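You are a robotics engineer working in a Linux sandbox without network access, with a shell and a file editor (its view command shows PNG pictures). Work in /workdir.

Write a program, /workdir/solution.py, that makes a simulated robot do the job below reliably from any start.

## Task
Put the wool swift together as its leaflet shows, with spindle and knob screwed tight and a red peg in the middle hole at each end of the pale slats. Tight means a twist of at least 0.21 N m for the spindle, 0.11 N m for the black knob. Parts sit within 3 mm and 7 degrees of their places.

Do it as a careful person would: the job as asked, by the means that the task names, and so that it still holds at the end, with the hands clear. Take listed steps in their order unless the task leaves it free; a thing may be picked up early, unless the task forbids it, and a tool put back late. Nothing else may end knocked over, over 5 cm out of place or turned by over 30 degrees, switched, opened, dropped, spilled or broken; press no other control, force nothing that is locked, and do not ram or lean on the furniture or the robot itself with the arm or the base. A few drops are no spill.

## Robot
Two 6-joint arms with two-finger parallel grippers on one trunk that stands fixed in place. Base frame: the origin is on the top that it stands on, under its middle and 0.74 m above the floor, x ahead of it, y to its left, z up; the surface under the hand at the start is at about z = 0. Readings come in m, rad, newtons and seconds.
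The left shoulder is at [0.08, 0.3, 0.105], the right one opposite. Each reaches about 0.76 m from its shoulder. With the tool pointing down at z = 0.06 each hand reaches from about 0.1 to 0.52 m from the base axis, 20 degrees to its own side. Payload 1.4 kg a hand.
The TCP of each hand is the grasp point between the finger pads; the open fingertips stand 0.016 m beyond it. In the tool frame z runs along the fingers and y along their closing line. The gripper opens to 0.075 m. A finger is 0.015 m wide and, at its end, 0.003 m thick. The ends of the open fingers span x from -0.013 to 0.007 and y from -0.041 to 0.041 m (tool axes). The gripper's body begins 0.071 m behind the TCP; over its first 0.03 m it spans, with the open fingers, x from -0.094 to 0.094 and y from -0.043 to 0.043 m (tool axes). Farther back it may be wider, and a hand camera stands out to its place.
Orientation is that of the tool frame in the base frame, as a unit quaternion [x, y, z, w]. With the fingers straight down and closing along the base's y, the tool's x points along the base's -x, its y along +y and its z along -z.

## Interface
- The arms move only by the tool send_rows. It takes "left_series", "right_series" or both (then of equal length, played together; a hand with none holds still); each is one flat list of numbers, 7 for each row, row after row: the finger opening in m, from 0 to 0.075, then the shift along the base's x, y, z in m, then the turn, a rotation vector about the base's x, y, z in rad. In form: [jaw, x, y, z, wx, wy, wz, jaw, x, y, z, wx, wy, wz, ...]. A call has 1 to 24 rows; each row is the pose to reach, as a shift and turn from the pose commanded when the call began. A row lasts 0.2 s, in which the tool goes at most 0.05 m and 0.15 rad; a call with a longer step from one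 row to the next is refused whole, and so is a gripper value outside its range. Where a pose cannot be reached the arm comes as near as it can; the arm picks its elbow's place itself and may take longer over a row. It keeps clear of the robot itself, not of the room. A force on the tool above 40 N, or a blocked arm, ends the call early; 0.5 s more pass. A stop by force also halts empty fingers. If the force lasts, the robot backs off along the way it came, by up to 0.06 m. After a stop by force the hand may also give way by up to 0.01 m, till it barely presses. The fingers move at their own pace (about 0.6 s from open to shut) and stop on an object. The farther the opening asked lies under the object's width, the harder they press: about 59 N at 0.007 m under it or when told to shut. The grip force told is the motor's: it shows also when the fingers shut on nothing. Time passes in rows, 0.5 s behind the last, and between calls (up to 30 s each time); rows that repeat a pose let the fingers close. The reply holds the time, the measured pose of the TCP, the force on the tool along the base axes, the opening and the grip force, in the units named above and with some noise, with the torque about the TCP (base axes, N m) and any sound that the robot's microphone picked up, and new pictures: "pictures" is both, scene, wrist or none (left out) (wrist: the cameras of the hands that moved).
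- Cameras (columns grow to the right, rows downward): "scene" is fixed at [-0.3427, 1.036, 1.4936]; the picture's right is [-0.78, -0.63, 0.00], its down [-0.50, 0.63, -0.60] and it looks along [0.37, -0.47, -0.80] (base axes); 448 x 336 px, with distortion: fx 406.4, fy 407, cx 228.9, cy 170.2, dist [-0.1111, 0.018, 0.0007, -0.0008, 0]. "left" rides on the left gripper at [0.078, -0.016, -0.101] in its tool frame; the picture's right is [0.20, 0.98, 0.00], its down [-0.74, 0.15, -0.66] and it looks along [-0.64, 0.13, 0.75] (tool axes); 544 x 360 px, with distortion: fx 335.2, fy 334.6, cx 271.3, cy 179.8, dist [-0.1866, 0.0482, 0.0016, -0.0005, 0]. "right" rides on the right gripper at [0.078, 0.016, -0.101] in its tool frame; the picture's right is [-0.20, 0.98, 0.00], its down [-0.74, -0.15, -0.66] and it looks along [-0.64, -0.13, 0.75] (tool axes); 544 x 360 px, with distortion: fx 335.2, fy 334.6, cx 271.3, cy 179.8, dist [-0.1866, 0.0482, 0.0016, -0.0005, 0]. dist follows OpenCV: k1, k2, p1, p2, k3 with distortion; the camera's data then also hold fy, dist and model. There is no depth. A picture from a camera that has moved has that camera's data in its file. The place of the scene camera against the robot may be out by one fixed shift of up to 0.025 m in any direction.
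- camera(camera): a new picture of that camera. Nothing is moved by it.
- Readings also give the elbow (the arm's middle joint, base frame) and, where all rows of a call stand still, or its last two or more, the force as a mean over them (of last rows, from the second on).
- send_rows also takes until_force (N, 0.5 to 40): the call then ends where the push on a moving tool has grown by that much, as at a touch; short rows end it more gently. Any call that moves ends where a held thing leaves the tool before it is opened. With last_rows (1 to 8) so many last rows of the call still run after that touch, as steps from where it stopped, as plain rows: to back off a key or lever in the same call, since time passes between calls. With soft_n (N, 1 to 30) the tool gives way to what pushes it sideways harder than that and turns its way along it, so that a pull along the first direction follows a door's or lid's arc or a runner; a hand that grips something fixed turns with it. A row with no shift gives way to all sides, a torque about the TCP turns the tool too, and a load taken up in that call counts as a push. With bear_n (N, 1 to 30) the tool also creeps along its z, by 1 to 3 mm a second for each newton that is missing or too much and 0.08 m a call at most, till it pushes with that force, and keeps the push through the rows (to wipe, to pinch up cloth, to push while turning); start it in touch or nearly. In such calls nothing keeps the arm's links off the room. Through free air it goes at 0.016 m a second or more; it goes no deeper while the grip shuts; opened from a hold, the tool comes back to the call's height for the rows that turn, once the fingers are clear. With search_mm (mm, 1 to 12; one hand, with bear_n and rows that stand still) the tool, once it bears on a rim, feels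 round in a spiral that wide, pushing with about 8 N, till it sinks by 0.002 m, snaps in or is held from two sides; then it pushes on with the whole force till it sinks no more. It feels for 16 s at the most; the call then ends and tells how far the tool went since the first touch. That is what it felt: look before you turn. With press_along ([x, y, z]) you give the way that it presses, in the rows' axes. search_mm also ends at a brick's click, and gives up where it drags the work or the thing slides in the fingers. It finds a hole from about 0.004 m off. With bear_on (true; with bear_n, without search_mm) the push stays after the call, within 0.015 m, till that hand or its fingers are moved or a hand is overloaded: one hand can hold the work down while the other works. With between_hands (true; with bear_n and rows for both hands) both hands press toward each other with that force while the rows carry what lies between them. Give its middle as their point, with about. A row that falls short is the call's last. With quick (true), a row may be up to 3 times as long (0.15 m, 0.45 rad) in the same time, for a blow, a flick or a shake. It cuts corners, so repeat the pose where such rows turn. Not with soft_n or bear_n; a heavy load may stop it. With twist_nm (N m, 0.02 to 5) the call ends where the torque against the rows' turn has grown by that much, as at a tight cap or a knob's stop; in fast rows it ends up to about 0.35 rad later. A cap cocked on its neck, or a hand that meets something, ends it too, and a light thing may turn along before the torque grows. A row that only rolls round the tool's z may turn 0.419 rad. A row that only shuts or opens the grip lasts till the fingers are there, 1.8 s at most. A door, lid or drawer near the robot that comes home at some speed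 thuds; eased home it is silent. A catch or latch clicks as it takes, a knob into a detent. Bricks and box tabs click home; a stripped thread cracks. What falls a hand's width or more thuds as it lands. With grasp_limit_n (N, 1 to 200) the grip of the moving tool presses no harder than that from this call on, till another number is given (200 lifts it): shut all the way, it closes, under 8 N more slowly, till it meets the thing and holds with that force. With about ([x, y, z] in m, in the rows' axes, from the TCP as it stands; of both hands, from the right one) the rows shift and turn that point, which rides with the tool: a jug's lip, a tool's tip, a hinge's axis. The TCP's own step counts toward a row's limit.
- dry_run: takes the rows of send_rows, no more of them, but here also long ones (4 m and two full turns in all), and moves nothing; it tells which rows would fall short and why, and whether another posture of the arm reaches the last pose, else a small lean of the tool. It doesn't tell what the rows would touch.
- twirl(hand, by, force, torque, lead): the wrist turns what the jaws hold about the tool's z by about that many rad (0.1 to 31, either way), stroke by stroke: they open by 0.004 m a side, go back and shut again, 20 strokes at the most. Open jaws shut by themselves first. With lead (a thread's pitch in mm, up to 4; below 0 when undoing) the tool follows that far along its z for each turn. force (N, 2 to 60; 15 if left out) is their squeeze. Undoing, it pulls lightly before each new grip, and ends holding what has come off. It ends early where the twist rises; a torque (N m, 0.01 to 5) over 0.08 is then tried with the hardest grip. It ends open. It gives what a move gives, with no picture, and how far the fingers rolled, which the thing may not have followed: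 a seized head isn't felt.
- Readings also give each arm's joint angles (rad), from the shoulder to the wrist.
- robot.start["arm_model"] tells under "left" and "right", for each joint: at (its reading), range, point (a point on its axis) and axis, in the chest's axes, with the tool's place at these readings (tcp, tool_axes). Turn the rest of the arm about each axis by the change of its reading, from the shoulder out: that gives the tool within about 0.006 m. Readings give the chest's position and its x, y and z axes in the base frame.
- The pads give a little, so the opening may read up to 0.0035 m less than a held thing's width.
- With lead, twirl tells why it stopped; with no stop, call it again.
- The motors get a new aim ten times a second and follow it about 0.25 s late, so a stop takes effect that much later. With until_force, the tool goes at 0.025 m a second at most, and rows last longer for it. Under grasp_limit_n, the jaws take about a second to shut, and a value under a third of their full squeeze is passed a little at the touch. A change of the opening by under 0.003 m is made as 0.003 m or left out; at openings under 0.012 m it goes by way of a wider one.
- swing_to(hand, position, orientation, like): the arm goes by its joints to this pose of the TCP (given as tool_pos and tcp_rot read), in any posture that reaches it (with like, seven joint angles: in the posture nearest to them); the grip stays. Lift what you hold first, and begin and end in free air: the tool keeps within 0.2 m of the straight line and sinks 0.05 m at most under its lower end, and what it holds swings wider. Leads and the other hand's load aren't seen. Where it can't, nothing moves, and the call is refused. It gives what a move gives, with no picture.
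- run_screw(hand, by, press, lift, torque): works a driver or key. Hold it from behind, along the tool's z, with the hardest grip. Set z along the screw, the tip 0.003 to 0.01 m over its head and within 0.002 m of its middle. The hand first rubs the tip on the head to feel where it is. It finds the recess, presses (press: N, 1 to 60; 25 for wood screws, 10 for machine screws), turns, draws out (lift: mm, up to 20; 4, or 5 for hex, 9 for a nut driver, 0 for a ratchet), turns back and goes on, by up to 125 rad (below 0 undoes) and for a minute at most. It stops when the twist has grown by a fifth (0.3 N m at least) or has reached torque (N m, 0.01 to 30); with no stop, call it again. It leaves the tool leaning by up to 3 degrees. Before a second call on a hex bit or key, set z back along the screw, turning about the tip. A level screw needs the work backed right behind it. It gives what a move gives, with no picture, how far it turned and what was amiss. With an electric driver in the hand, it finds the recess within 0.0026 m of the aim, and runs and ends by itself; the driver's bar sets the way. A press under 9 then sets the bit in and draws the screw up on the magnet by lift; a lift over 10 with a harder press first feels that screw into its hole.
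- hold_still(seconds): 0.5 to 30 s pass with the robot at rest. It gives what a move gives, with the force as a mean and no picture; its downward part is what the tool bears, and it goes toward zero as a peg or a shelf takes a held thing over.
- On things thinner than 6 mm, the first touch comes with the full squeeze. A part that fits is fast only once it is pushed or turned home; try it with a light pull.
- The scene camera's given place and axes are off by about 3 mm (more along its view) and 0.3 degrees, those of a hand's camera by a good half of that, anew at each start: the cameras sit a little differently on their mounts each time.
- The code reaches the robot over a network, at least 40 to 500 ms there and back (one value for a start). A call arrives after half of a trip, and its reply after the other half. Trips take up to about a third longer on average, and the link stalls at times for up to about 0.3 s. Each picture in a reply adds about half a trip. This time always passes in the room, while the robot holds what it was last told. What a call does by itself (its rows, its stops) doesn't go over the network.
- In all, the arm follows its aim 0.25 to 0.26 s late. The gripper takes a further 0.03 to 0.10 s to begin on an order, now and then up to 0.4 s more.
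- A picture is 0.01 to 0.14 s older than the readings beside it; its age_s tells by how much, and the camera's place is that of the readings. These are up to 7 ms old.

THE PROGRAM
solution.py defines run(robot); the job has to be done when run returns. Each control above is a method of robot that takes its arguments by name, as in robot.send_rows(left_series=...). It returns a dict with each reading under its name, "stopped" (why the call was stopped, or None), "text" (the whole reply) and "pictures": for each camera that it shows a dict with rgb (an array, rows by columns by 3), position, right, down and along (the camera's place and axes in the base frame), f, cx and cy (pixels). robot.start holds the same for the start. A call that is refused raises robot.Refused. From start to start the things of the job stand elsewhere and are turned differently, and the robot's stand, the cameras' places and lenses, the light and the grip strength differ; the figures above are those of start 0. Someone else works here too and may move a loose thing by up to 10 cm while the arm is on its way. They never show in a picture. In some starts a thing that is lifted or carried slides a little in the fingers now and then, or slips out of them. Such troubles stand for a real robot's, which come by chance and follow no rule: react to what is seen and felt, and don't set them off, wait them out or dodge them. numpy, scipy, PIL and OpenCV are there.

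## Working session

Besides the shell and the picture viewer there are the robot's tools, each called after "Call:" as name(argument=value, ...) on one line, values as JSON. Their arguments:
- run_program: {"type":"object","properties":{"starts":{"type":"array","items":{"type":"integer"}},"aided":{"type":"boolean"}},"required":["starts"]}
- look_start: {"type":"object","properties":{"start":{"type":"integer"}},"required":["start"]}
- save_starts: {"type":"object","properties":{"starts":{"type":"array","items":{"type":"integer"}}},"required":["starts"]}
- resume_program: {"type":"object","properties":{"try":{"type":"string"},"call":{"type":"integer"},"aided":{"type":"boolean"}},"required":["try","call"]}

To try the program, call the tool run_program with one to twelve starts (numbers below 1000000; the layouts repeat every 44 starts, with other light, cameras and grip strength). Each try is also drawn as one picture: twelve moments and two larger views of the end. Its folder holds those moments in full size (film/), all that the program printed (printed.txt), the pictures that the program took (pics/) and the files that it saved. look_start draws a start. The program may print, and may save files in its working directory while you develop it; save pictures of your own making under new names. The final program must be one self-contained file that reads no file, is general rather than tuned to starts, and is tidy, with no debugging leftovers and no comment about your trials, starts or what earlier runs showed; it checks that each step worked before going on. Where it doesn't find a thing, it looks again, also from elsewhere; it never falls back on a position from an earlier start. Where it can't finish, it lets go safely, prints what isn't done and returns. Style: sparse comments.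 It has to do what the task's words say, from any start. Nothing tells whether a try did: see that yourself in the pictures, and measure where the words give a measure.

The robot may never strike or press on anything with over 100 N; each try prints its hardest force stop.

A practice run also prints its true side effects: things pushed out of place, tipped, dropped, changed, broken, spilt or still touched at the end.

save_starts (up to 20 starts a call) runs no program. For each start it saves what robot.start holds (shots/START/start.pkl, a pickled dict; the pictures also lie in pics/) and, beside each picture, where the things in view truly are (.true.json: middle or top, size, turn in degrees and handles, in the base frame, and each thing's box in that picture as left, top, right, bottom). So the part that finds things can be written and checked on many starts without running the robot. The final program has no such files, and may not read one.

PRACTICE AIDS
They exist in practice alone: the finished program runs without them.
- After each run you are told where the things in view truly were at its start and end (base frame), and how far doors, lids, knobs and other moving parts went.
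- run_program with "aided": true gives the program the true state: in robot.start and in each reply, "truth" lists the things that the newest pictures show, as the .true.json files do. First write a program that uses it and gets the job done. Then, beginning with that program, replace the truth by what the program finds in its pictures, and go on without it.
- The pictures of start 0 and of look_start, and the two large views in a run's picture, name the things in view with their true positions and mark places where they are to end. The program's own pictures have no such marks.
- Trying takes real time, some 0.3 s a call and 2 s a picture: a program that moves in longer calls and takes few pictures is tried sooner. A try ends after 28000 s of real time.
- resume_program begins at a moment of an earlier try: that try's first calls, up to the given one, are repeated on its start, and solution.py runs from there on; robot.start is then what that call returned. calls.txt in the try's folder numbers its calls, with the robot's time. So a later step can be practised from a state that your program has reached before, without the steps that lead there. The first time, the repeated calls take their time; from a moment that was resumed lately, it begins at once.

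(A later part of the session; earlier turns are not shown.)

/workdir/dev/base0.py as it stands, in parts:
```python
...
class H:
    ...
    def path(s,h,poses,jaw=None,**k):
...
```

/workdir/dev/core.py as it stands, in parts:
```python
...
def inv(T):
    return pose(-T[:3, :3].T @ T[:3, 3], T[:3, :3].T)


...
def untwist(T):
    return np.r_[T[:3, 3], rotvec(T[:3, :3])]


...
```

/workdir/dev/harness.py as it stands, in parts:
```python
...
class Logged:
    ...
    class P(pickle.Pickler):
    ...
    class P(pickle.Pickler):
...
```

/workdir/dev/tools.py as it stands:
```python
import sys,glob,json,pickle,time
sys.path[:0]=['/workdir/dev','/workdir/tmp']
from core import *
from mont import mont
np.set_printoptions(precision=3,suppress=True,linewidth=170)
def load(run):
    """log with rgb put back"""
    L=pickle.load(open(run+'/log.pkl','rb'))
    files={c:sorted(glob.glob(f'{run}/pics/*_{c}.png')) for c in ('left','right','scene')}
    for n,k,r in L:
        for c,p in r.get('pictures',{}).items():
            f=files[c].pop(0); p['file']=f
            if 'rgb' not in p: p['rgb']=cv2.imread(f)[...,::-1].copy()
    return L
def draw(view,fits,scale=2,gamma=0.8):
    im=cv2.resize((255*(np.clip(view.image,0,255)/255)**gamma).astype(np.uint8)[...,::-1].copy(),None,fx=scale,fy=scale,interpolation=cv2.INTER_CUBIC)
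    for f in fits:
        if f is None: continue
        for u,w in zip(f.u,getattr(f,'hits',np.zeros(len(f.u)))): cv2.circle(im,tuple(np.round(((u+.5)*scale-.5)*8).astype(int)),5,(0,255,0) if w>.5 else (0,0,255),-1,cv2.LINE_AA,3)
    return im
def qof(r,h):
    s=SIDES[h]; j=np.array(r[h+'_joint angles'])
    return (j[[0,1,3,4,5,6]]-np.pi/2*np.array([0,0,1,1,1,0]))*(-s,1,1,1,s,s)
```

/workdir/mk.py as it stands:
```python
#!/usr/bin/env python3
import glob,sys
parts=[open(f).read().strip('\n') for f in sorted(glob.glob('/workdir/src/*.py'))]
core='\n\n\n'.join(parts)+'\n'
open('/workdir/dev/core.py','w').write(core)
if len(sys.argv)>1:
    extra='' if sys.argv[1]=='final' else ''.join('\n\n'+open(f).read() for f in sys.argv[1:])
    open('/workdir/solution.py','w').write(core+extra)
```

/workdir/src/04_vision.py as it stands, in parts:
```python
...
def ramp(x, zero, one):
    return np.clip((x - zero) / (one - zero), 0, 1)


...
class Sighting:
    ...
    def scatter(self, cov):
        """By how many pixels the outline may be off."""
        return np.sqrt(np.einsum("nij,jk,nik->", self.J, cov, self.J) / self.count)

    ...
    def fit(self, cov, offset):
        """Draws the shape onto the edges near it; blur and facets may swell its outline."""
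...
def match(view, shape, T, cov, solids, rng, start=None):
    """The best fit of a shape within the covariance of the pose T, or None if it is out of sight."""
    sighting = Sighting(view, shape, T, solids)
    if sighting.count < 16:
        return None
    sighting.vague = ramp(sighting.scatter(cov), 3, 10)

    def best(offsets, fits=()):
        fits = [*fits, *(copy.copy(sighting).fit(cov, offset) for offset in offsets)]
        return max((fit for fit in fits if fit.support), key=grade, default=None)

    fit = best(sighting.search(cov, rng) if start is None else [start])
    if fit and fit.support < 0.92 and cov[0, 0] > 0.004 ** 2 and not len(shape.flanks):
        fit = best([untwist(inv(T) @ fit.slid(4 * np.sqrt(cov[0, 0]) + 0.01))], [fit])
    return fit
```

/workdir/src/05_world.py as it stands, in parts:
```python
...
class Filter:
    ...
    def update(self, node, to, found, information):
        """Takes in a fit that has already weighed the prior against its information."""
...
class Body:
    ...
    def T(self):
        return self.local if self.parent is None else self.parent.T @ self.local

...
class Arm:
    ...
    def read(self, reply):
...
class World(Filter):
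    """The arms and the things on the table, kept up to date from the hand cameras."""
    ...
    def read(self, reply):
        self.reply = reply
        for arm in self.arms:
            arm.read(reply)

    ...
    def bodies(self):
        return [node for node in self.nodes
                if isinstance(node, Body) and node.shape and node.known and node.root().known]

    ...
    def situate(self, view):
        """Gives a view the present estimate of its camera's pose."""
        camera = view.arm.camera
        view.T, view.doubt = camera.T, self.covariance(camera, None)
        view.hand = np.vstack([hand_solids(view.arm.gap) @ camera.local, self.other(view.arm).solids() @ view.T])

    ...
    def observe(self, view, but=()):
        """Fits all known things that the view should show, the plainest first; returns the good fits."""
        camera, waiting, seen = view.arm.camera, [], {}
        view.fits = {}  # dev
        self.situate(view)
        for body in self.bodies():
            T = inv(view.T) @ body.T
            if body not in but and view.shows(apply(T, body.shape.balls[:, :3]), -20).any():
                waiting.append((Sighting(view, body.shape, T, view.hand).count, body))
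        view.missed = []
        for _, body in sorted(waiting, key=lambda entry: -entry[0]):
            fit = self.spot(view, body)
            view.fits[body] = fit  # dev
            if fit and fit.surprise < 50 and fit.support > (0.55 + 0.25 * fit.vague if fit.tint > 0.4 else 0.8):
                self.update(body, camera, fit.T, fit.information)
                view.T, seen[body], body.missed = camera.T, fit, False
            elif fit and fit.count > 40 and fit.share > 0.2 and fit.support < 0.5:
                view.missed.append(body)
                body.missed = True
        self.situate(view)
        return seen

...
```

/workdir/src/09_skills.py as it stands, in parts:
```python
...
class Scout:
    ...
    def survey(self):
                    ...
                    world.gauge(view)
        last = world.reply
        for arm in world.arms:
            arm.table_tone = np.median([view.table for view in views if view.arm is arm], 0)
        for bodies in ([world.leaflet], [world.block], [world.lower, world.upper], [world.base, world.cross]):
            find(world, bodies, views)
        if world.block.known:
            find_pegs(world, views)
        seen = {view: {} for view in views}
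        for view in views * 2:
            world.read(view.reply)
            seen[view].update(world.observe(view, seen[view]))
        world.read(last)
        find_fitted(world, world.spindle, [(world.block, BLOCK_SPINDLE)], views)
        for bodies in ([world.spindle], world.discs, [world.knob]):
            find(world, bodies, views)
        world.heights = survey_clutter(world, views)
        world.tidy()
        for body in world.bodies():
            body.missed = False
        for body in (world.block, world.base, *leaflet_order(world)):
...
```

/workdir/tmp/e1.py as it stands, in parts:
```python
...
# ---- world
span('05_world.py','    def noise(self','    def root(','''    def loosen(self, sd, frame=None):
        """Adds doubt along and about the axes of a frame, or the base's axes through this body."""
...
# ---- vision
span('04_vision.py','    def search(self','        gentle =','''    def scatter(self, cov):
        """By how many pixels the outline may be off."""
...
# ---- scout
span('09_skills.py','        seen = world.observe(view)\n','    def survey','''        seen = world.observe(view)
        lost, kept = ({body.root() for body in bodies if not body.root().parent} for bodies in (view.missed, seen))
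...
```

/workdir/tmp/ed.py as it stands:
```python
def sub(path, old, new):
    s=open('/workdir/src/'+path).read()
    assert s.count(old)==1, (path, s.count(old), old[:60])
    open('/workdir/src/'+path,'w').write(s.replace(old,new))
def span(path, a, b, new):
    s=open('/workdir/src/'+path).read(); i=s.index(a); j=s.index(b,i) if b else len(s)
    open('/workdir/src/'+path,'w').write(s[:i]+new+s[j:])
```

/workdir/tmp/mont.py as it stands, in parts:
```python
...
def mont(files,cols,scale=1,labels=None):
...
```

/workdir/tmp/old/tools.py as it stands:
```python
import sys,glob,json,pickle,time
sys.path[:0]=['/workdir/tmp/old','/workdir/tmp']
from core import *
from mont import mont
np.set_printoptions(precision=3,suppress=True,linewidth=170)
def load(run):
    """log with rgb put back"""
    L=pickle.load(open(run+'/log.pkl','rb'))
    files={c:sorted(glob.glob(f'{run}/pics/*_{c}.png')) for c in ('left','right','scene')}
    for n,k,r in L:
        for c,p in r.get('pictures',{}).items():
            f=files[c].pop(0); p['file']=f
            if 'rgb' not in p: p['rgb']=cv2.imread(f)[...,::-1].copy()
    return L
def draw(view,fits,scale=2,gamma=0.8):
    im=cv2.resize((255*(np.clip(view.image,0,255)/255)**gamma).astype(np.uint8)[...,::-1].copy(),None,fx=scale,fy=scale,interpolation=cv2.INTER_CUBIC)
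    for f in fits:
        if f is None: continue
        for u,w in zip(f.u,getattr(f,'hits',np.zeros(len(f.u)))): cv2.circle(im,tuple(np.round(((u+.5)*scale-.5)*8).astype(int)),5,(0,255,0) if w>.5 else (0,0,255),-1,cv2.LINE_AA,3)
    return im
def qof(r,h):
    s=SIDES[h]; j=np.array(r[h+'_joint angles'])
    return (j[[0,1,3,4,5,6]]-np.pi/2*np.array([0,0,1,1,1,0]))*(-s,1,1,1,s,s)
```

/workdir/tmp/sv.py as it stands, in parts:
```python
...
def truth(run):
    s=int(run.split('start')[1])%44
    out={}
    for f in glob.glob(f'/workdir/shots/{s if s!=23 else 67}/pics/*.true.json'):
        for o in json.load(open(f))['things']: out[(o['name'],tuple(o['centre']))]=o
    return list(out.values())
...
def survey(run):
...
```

```bash
cd /workdir && cat > tmp/sv2.py <<'E'
import sys; sys.path.insert(0,'tmp')
from sv import *
np.set_printoptions(precision=0,suppress=True,linewidth=220,formatter={'float':lambda x:f'{x:4.0f}'})
g=World.gauge
def gauge(s,view):
    b=view.arm.camera.local; g(s,view); print('gauge',view.arm.name,untwist(inv(b)@view.arm.camera.local)*1e4)
World.gauge=gauge
job,log=survey(sys.argv[1]); w=job.world
for a in w.arms: print(a.errors*1000)
for b in w.bodies(): print(b.name[:3],b.T[:3,3]*1000,end=' ')
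print()
for o in truth(sys.argv[1]): print(o['name'][:8],np.array(o['centre'])*1000,end=' ')
ims=[]
for view in log[:12:2][1:5]:
    w.read(view.reply); w.situate(view)
    fits=[w.fit(view,b) for b in w.bodies()]
    ims.append(cv2.resize(draw(view,fits),None,fx=.5,fy=.5,interpolation=cv2.INTER_AREA))
cv2.imwrite('tmp/a.png',mont(ims,2))
E
OMP_NUM_THREADS=1 python3 tmp/sv2.py runs/025_start22
```

```text
gauge left [  18   -3   13   21   23  -12]
gauge right [ -10   -5    3   15  -14   -6]
gauge left [   4    1   -1    3  -22   16]
gauge right [  -8    1    0   10   38  -33]
[ -20   -2    4   11  -21    8    5   19   -3  -76   -6   17    3   -5    2   -0    0    2    0    1    2   31    9   -0   -4    0   -2    4    0   -8    0   -0   -0   -1   -1   -3]
[  -6    3   -1   -2  -22   -2   -1    9    1  -35   15  -19    0   -2   -0   -0   -0    3    0    1    1    4   11   -0   -3   -0    1   -0   -1    0    0    0    0   -0    0   -0]
bas [ 336  -42    0] cro [ 343  194    0] low [ 354  338    1] upp [ 406  429   -0] spi [ 282 -308   16] kno [ 178 -375    0] dis [ 202  -43    0] peg [ 482 -320   10] peg [ 490 -261   10] peg [ 538 -329   10] peg [ 547 -270   10] blo [ 485 -291   -0] lea [ 557   16    0] 
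threaded [ 336  -49    9] dark cro [ 342  189    9] pale swi [ 357  331    9] pale swi [ 408  419    9] red peg [ 488 -269   65] red peg [ 544 -278   65] red peg [ 478 -328   65] red peg [ 534 -337   65] bearing  [ 291 -337    5] bearing  [ 201  -49    5] spindle [ 288 -356   25] black kn [ 180 -378   14] yellow c [ 288 -525   23] red cott [ 278 -600   23] orange c [ 378 -520   23] green co [ 368 -595   23] 
```

View /workdir/tmp/a.png

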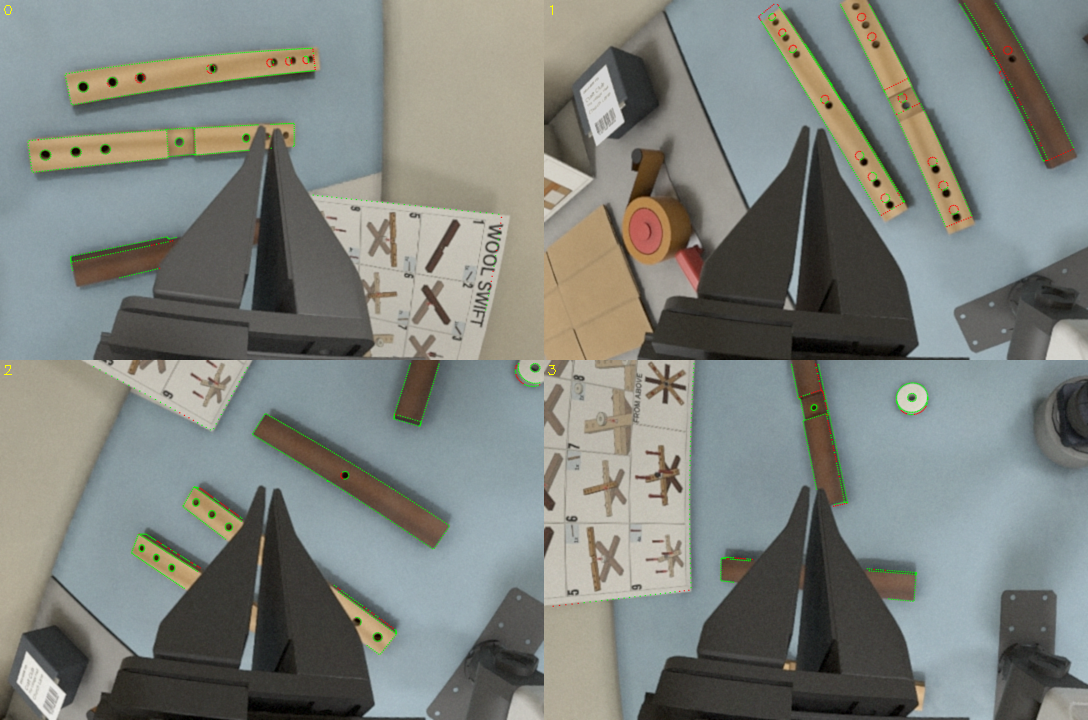

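```bash
cd /workdir && cat > tmp/e2.py <<'E'
import sys; sys.path.insert(0,'tmp')
from ed import *
sub('09_skills.py','''        seen = {view: {} for view in views}
        for view in views * 2:
            world.read(view.reply)
            seen[view].update(world.observe(view, seen[view]))
''','''        # The first round only gives a good start, since large corrections leave the filter too sure.
        doubt = world.P.copy()
        for sweeps in (1, 2):
            world.P, seen = doubt.copy(), {view: {} for view in views}
            for view in views * sweeps:
                world.read(view.reply)
                seen[view].update(world.observe(view, seen[view]))
''')
sub('05_world.py','0.55 + 0.25 * fit.vague','0.55 + 0.28 * fit.vague')
sub('04_vision.py','ramp(sighting.scatter(cov), 3, 10)','ramp(sighting.scatter(cov), 3, 9)')
E
python3 tmp/e2.py && ./mk.py && export OMP_NUM_THREADS=1; V=1 python3 tmp/sv.py runs/025_start22 | grep -v "^r\|^l $"
```

```text
l low:243,0.96,33 upp:154,0.88,5
l upp:363,0.80,50 low:345,0.96,8 !lea:53,0.82,16 !cro:118,0.78,6
l upp:452,0.87,45 low:364,0.89,21 cro:267,0.91,1 !bas:14,0.27,0
l low:265,0.75,28 cro:227,0.90,1 upp:181,0.91,1 bas:85,1.00,15 lea:39,0.95,18
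l bas:265,0.86,5 cro:128,0.79,5 lea:74,1.00,0
l blo:260,0.99,11 bas:258,0.96,3 peg:114,0.91,1 peg:108,1.00,1 peg:113,1.00,0 peg:93,1.00,0 lea:46,0.78,2
l low:251,0.96,27 upp:139,0.99,15
l low:331,0.81,13 upp:313,0.86,6 !lea:53,0.46,9 !cro:123,0.75,8
l low:177,0.75,21 upp:222,0.94,11 !cro:249,0.75,8
l !upp:266,0.68,48 !low:262,0.49,11 !cro:227,0.30,43 !bas:38,0.30,8
l bas:262,0.85,35 cro:152,0.56,11 !lea:77,0.21,2
l !blo:261,0.31,11 !bas:218,0.34,1 !peg:91,0.48,22 !peg:122,0.45,5 !peg:118,0.57,2 !peg:112,0.50,0 !lea:56,0.32,19
l !lea:48,0.32,2 !cro:37,0.68,1
l !cro:145,0.22,24
l !cro:224,0.22,1 upp:189,0.76,3 !low:147,0.34,21 !bas:52,0.33,11
l !lea:77,0.18,1
l !blo:261,0.34,7 !bas:259,0.81,58 !peg:123,0.49,7 !peg:120,0.46,4 !peg:118,0.58,2 !peg:112,0.50,1 !lea:57,0.34,12
025_start22 bas:18 cro:29 low:60 upp:53 spi:8 kno:6 dis:19 dis:MISSING blo:nan chi [32.7, 6.2] bad 10/44 24s
```

```bash
cd /workdir && wc -l src/*.py && cat src/01_math.py src/02_kin.py src/03_shapes.py
```

```text
   102 src/01_math.py
    73 src/02_kin.py
   207 src/03_shapes.py
   230 src/04_vision.py
   324 src/05_world.py
   197 src/06_find.py
   250 src/07_plan.py
   185 src/07z_site.py
   137 src/08_motion.py
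   428 src/09_skills.py
   238 src/10_task.py
  2371 total
"""Assembles the wool swift. Lengths are in m, poses are 4 x 4 matrices in the base frame."""
import contextlib
import copy
import functools
import itertools
from collections import namedtuple

import cv2
import numpy as np
from numpy.linalg import norm
from scipy import ndimage
from scipy.linalg import block_diag
from scipy.sparse.csgraph import dijkstra
from scipy.spatial import ConvexHull
from scipy.spatial.transform import Rotation

X, Y, Z = np.eye(3)
MM = 0.001
DEG = np.pi / 180


class Trouble(Exception):
    """A step could not be done as planned."""


class Blocked(Trouble):
    """There is no free way to a pose."""


class Stopped(Trouble):
    """A move ended before its goal."""


# ---------------------------------------------------------------- geometry

def turn(v):
    return cv2.Rodrigues(np.array(v, float))[0]


def rotvec(R):
    return Rotation.from_matrix(R).as_rotvec()


def pose(p=(0, 0, 0), R=np.eye(3)):
    T = np.eye(4)
    T[:3, :3], T[:3, 3] = R, p
    return T


def flat(x, y, yaw=0.0, z=0.0):
    return pose((x, y, z), turn(Z * yaw))


def inv(T):
    return pose(-T[:3, :3].T @ T[:3, 3], T[:3, :3].T)


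def apply(T, P):
    return np.asarray(P) @ T[:3, :3].T + T[:3, 3]


def twist(v):
    return pose(v[:3], turn(v[3:]))


def untwist(T):
    return np.r_[T[:3, 3], rotvec(T[:3, :3])]


def adjoint(T):
    A = np.zeros((6, 6))
    A[:3, :3] = A[3:, 3:] = T[:3, :3]
    A[:3, 3:] = np.cross(T[:3, 3], T[:3, :3].T).T
    return A


def raised(T, dz):
    return pose(Z * dz) @ T


def heading(T, axis=0):
    return np.arctan2(T[1, axis], T[0, axis])


def wrap(a, period=2 * np.pi):
    return (a + period / 2) % period - period / 2


def unit(v):
    return v / (norm(v, axis=-1, keepdims=True) + 1e-12)


def between(a, b):
    """The shortest rotation that takes direction a to b."""
    w = np.cross(a, b)
    return turn(unit(w) * np.arctan2(norm(w), a @ b))


def spread(shift, angle):
    """Standard deviations of a pose, given in mm and degrees."""
    return np.r_[np.ones(3) * shift * MM, np.ones(3) * angle * DEG]


# ---------------------------------------------------------------- arm kinematics
# Joints: azimuth, shoulder, elbow, wrist pitch, wrist swing, roll. All zero is the
# upper arm upright, the forearm level and the tool pointing down.

SIDES = {"left": 1, "right": -1}
AXES = np.array([Z, Y, Y, Y, X, Z])
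LINKS = np.array([(0.02, 0, 0.045), (0, 0, 0.264), (0.245, 0, 0.06), (0, 0, -0.074),
                  (0, 0, 0), (-0.044, 0, -0.1663)])
DOWN = np.diag([-1.0, 1, -1])
LOW = np.array([-2.58, -1.535, -1.535, -3.106, -1.535, -2.059])
HIGH = np.array([2.58, 2.059, 1.483, -0.035, 1.535, 2.059])


def foot(side):
    return np.array([0.06, 0.3 * side, 0.06])


def frames(side, q):
    """The frames before each joint and of the tool, for one or many postures."""
    q = np.asarray(q)
    F = np.zeros(q.shape[:-1] + (7, 4, 4))
    F[..., 0, :, :] = pose(foot(side))
    for i in range(6):
        K = np.cross(np.eye(3), AXES[i])
        a = q[..., i, None, None]
        R = F[..., i, :3, :3] @ (np.eye(3) + np.sin(a) * K + (1 - np.cos(a)) * (K @ K))
        F[..., i + 1, :3, :3] = R @ DOWN if i == 5 else R
        F[..., i + 1, :3, 3] = F[..., i, :3, 3] + R @ LINKS[i]
    F[..., 3, 3] = 1
    return F


def forward(side, q):
    return frames(side, q)[..., 6, :, :]


def inverse(side, T):
    """The posture for one or many tool poses; not a number where there is none."""
    R = T[..., :3, :3] @ DOWN
    w = T[..., :3, 3] - R @ LINKS[5] - foot(side)
    azimuth = np.arctan2(w[..., 1], w[..., 0])
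    c, s = np.cos(azimuth)[..., None], np.sin(azimuth)[..., None]
    ahead, across = c * R[..., 0, :] + s * R[..., 1, :], c * R[..., 1, :] - s * R[..., 0, :]
    pitch = np.arctan2(ahead[..., 2], R[..., 2, 2])
    r = np.hypot(w[..., 0], w[..., 1]) - 0.02 + 0.074 * np.sin(pitch)
    z = w[..., 2] - 0.045 + 0.074 * np.cos(pitch)
    d, upper, fore = np.hypot(r, z), 0.264, norm(LINKS[2])
    with np.errstate(invalid="ignore"):
        shoulder = np.arctan2(r, z) - np.arccos((d * d + upper ** 2 - fore ** 2) / (2 * d * upper))
    slope = np.arctan2(r - upper * np.sin(shoulder), z - upper * np.cos(shoulder))
    slope = slope - np.arctan2(0.245, 0.06)
    return np.stack([azimuth, shoulder, slope - shoulder, pitch - slope,
                     -np.arcsin(np.clip(across[..., 2], -1, 1)),
                     np.arctan2(across[..., 0], across[..., 1])], -1)


def leeway(q):
    """How far the nearest joint is from its end."""
    return np.nan_to_num(np.minimum(q - LOW, HIGH - q), nan=-9).min(-1)


def jacobian(side, q, point):
    """Motion of a point on the tool, and its turn, for each joint."""
    F = frames(side, q)[:6]
    axes = np.einsum("nij,nj->ni", F[:, :3, :3], AXES)
    return np.c_[np.cross(axes, point - F[:, :3, 3]), axes].T


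def downward(yaw, pitch=0.0):
    """Tool axes: closing across the heading yaw, the fingers leaning along it by pitch."""
    return turn(Z * yaw) @ turn(-Y * pitch) @ DOWN

# ---------------------------------------------------------------- shapes (given in mm)

AROUND = np.array([turn(Z * a) @ X for a in np.arange(12) * np.pi / 6])


class Shape:
    """Edges to look for, and a bulk of rounded boxes: middle, half size, corner radius."""

    def __init__(self, colour, boxes):
        self.colour, self.boxes = colour, np.array(boxes, float).reshape(-1, 7) * MM
        # An edge sample: point, tangent, both face normals, sharp, in the part's colour, faceted.
        self.edges, self.flanks = np.zeros((0, 15)), np.zeros((0, 6))
        # The poses that it can rest in, and those from which it tips over into a better one.
        self.rests, self.tips = [np.eye(4)], []
        self.solids, balls = np.zeros((len(self.boxes), 14, 4)), [np.zeros((0, 4))]
        for planes, (middle, half, (r,)) in zip(self.solids, (np.split(b, [3, 6]) for b in self.boxes)):
            planes[:, :3] = np.vstack([AROUND, Z, -Z])
            reach = np.r_[abs(AROUND) @ (half - r) + 0.966 * r, half[2], half[2]]
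            planes[:, 3] = -reach - planes[:, :3] @ middle
            size = half.min()
            if r > size:
                grid = np.vstack([AROUND * (r - size), (0, 0, 0)])
            else:
                grid = np.array(list(itertools.product(*(
                    np.linspace(size - h, h - size, min(1 + int(1.5 * (h - size) / size + 0.9), 15))
                    for h in half))))
            balls.append(np.c_[grid + middle, np.full(len(grid), size)])
        self.balls = np.vstack(balls)

    def add(self, *columns):
        n = len(columns[0])
        rows = np.hstack([np.broadcast_to(c, (n, 3)) for c in columns])
        self.edges = np.vstack([self.edges, rows * np.r_[MM, MM, MM, np.ones(12)]])

    def line(self, a, b, n1, n2, step=3):
        n = max(1, round(norm(b - a) / step))
        self.add(a + np.outer((np.arange(n) + 0.5) / n, b - a), unit(b - a), n1, n2, (1, 1, 0))

    def ring(self, x, y, z, r, n1, n2, flags=(1, 1, 0)):
        a = np.linspace(0, 2 * np.pi, max(16, int(3 * r)), endpoint=False)
        out = np.c_[np.cos(a), np.sin(a), 0 * a]
        self.add(out * r + (x, y, z), np.cross(Z, out), out * n1[0] + Z * n1[1],
                 out * n2[0] + Z * n2[1], flags)

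    def hole(self, x, y, z, r, up=1):
        self.ring(x, y, z, r, (0, up), (0, up))

    def prism(self, section, half_width, step=3):
        """The edges of an outline in x and z, counterclockwise, drawn out along y."""
        corners = np.array([(x, 0, z) for x, z in section], float)
        sides = np.roll(corners, -1, 0) - corners
        normals = unit(np.cross(Y, sides))
        for i, (a, side) in enumerate(zip(corners, sides)):
            for y in (-Y, Y):
                self.line(a + y * half_width, a + side + y * half_width, normals[i], y, step)
            if side @ normals[i - 1] < 0:
                self.line(a - Y * half_width, a + Y * half_width, normals[i - 1], normals[i], step)
        return self

    def rolled(self, degrees):
        """The pose, rolled about x, in which it just touches the table."""
        R = turn(X * degrees * DEG)
        points = self.edges[:, :3] @ R.T
        return pose((0, -points[:, 1].mean(), -points[:, 2].min()), R)

    def middle(self, T):
        return apply(T, self.balls[:, :3].mean(0))

    def placed(self, T):
        return [(inv(T @ pose(box[:3])), box[3:6], box[6]) for box in self.boxes]

    def outline(self, eye):
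        """The edge samples that face the eye, and which of them lie on the silhouette."""
        rows = [self.edges]
        r, z, nr, nz, tinted, faceted = self.flanks.T
        c = (nr * r - nz * (eye[2] - z)) / (nr * np.hypot(*eye[:2]) + 1e-12)
        for way in (-1, 1):
            a = np.arctan2(eye[1], eye[0]) + way * np.arccos(np.clip(c, -1, 1))
            out = np.c_[np.cos(a), np.sin(a), 0 * a]
            normal = out * nr[:, None] + np.outer(nz, Z)
            rows.append(np.c_[out * r[:, None] + np.outer(z, Z), np.outer(nr, Z) - out * nz[:, None],
                              normal, normal, 0 * a, tinted, faceted][abs(c) < 0.95])
        E = np.vstack(rows)
        sight = unit(eye - E[:, :3])
        a, b = (sight * E[:, 6:9]).sum(1), (sight * E[:, 9:12]).sum(1)
        rim = (a * b < 0) | (np.arange(len(E)) >= len(self.edges))
        keep = np.where(E[:, 12] > 0, np.maximum(a, b) > 0.08, rim)
        return E[keep], rim[keep]


def clearance(points, boxes, radii=0.0, limit=9.0):
    """The distance from balls to the nearest box, up to a limit; a box is its inverse pose, half size and radius."""
    P = np.ascontiguousarray(points.reshape(-1, 3).T, np.float32)
    radii = np.broadcast_to(radii, points.shape[:-1]).astype(np.float32).ravel()
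    nearest, low, high = np.full(len(radii), limit, np.float32), P - radii - limit, P + radii + limit
    for Ti, half, r in boxes:
        middle, size = -Ti[:3, 3] @ Ti[:3, :3], half @ abs(Ti[:3, :3])
        i = np.flatnonzero(((low < np.float32(middle + size)[:, None]) & (high > np.float32(middle - size)[:, None])).all(0))
        if len(i):
            x, y, z = abs(Ti[:3, :3] @ P[:, i] + Ti[:3, 3:]) - (half - (r, r, 0))[:, None]
            d = np.sqrt(np.maximum(x, 0) ** 2 + np.maximum(y, 0) ** 2) + np.minimum(np.maximum(x, y), 0) - r
            d = np.sqrt(np.maximum(d, 0) ** 2 + np.maximum(z, 0) ** 2) + np.minimum(np.maximum(d, z), 0)
            nearest[i] = np.minimum(nearest[i], d - radii[i])
    return nearest.reshape(points.shape[:-1])


def slat(colour, length, notch_up, bore, holes=()):
    h, n = length / 2, 17.6
    low = 0 if notch_up else 9
    shape = Shape(colour, [(s * (h + n) / 2, 0, 9, (h - n) / 2, 17, 9, 0) for s in (-1, 1)]
                  + [(0, 0, low + 4.5, n, 17, 4.5, 0)])
    section = [(-h, 0), (h, 0), (h, 18), (n, 18), (n, 9), (-n, 9), (-n, 18), (-h, 18)]
    shape.prism(section if notch_up else [(x, 18 - z) for x, z in section[::-1]], 17)
    shape.hole(0, 0, low + 9, bore / 2)
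    shape.hole(0, 0, low, bore / 2, -1)
    for x in holes:
        for side, up in itertools.product((-1, 1), (-1, 1)):
            shape.hole(side * x, 0, 9 + 9 * up, 5.5, up)
    shape.rests += [shape.rolled(90), shape.rolled(180)]
    shape.tips = [shape.rolled(35), shape.rolled(111)]
    return shape


def turned(colour, profile, barrels, steel=0, faceted=99):
    """A round part from its profile (radius, height) and barrels (radius, bottom, top)."""
    shape = Shape(colour, [(0, 0, (a + b) / 2, r, r, (b - a) / 2, r) for r, a, b in barrels])
    points = np.array(profile, float)
    steps = np.diff(points, axis=0)
    normals = unit(steps[:, ::-1] * (1, -1))
    for i in range(1, len(steps)):
        r, z = points[i]
        flags = (r > steel, r > faceted)
        if steps[i] @ normals[i - 1] < 0:
            shape.ring(0, 0, z, r, normals[i - 1], normals[i], (normals[i] @ normals[i - 1] < 0.5, *flags))
        n = round(steps[i, 1] / 2)
        rows = [(*(points[i] + steps[i] * (k + 0.5) / n) * MM, *normals[i], *flags) for k in range(n)]
        shape.flanks = np.vstack([shape.flanks] + rows)
    return shape


def fingers(gap):
    """The edges of the fingers that their own camera sees."""
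    shape = Shape("black", [])
    for s in (-1, 1):
        pad, tip, neck, root, knee, heel = (np.array(
            [(6.23, 1.7, 15.63), (6.23, 2.8, 15.63), (6.23, 7.6, -11.67), (6.23, 21.47, -45),
             (-23, 1.06, -1), (-42.54, 1.06, -30)]) + Y * gap / MM / 2) * (1, s, 1)
        shape.line(pad, (pad + tip) / 2, X, Z, 0.2)
        shape.line(tip + 0.06 * (neck - tip), neck, X, Y * s, 1.5)
        shape.line(neck, root, X, Y * s, 1.5)
        shape.line(knee, heel, -Y * s, -X, 1.5)
    return shape


def hand_solids(gap):
    """What the gripper hides from its own camera."""
    tip = [(7, 0, 17), (-5, 0, 17), (7, 3.7, 17)]
    neck = [(7, 8.4, -11), (-31, 0, -11), (7, 0, -11), (-31, 5, -11)]
    root = [(7, 24.5, -50), (7, 25, -70), (7, 0, -70), (-65, 0, -62), (-65, 15, -62), (-65, 0, -70)]
    lumps = [(np.array(lump) * MM + Y * gap / 2) * (1, s, 1)
             for s in (-1, 1) for lump in (tip + neck, neck + root)]
    lumps.append(np.array(list(itertools.product((-90, 8), (-65, 65), (-61, -90)))) * MM)
    return np.array([np.resize(np.unique(ConvexHull(lump).equations.round(6), axis=0), (14, 4))
                     for lump in lumps])


BASE = slat("dark", 280, True, 8.3)
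CROSS = slat("dark", 280, False, 10)
LOWER = slat("pale", 340, True, 11, (90, 122, 154))
UPPER = slat("pale", 340, False, 11, (90, 122, 154))
SPINDLE = turned("dark", [(0, 0), (2.8, 0), (4, 1.2), (4, 15), (14.7, 15), (15.7, 16), (15.7, 40), (14.7, 41),
                          (5, 41), (5, 77), (4, 78), (4, 86.8), (2.8, 88), (0, 88)],
                 [(4, 0, 15), (16, 15, 41), (5, 41, 78), (4, 78, 88)], steel=6, faceted=14)
DISC = turned("white", [(0, 0), (20, 0), (20, 9), (0, 9)], [(20, 0, 9)])
DISC.hole(0, 0, 9, 5.5)
DISC.hole(0, 0, 0, 5.5, -1)
KNOB = turned("black", [(0, 0), (11, 0), (11, 12.3), (15.7, 12.3), (15.7, 26), (14, 28), (0, 28)],
              [(11, 0, 12.3), (15.7, 12.3, 26.5)], faceted=13)
PEG = turned("red", [(0, 0), (4, 0), (5, 1), (5, 16), (8, 16), (8, 95), (10.8, 99.5), (9.7, 106.3), (6.5, 108.8),
                     (0, 110)], [(5, 0, 16), (8, 16, 109), (10.5, 99, 106)])
BLOCK = Shape("pale", [(0, 0, 13, 80, 52, 13, 0)]).prism([(-80, 0), (80, 0), (80, 26), (-80, 26)], 52)
BLOCK_PEGS = [flat(x * MM, y * MM, 0, 10 * MM) for x in (1.5, 58.5) for y in (-30, 30)]
BLOCK_SPINDLE = flat(-56 * MM, 0, 0, 11 * MM)
LEAFLET = Shape("white", [(70, 0, 148.5, 70, 210, 148.5, 0)])
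for ends, outward in (([(0, -210, 0), (0, 210, 0)], -Z), ([(0, -210, 297), (0, 210, 297)], Z),
                      ([(0, -210, 0), (0, -210, 297)], -Y), ([(0, 210, 0), (0, 210, 297)], Y)):
    LEAFLET.line(*np.array(ends, float), -X, unit(X + 0.2 * outward), 8)


def lying(height, middle, slope=0.0):
    return pose(Z * height * MM, turn(Y * (np.pi / 2 - slope))) @ pose(-Z * middle * MM)


LEAFLET.rests = [pose(R=turn(Y * 26.8 * DEG))]
SPINDLE.rests = [lying(16, 28)]
PEG.rests, PEG.tips = [lying(9.6, 62, 0.035)], [lying(18, 62)]
KNOB.rests += [KNOB.rolled(90), KNOB.rolled(180)]
DISC.rests, DISC.tips = [np.eye(4), DISC.rolled(90)], [DISC.rolled(40)]

UPPER_ARM = Shape(None, [(0, 0, -110, 40, 45, 150, 30)])
FOREARM = Shape(None, [(-125, 0, -5, 165, 42, 45, 0)])
HAND = Shape(None, [(-44, 0, -150, 45, 45, 70, 45), (-44, 0, -75, 54, 62, 32, 0), (-25, 0, -14, 33, 52, 30, 0)])
HAND_CAMERA = Shape(None, [(45, 0, -110, 55, 35, 20, 0)])
STAND = Shape(None, [(0, 0, 40, 60, 60, 40, 60), (-15, 0, 400, 45, 45, 400, 45)]
              + [box for y in (-300, 300) for box in ((60, y, 6, 37, 101, 6, 0), (62, y, 70, 50, 50, 70, 50))])
# The robot refuses to take a hand, or what it holds, any nearer to the feet of its arms.
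GUARDED = Shape(None, [box for y in (-300, 300) for box in ((59, y, 34, 44, 111, 34, 15), (62, y, 90, 66, 66, 90, 66))])
```

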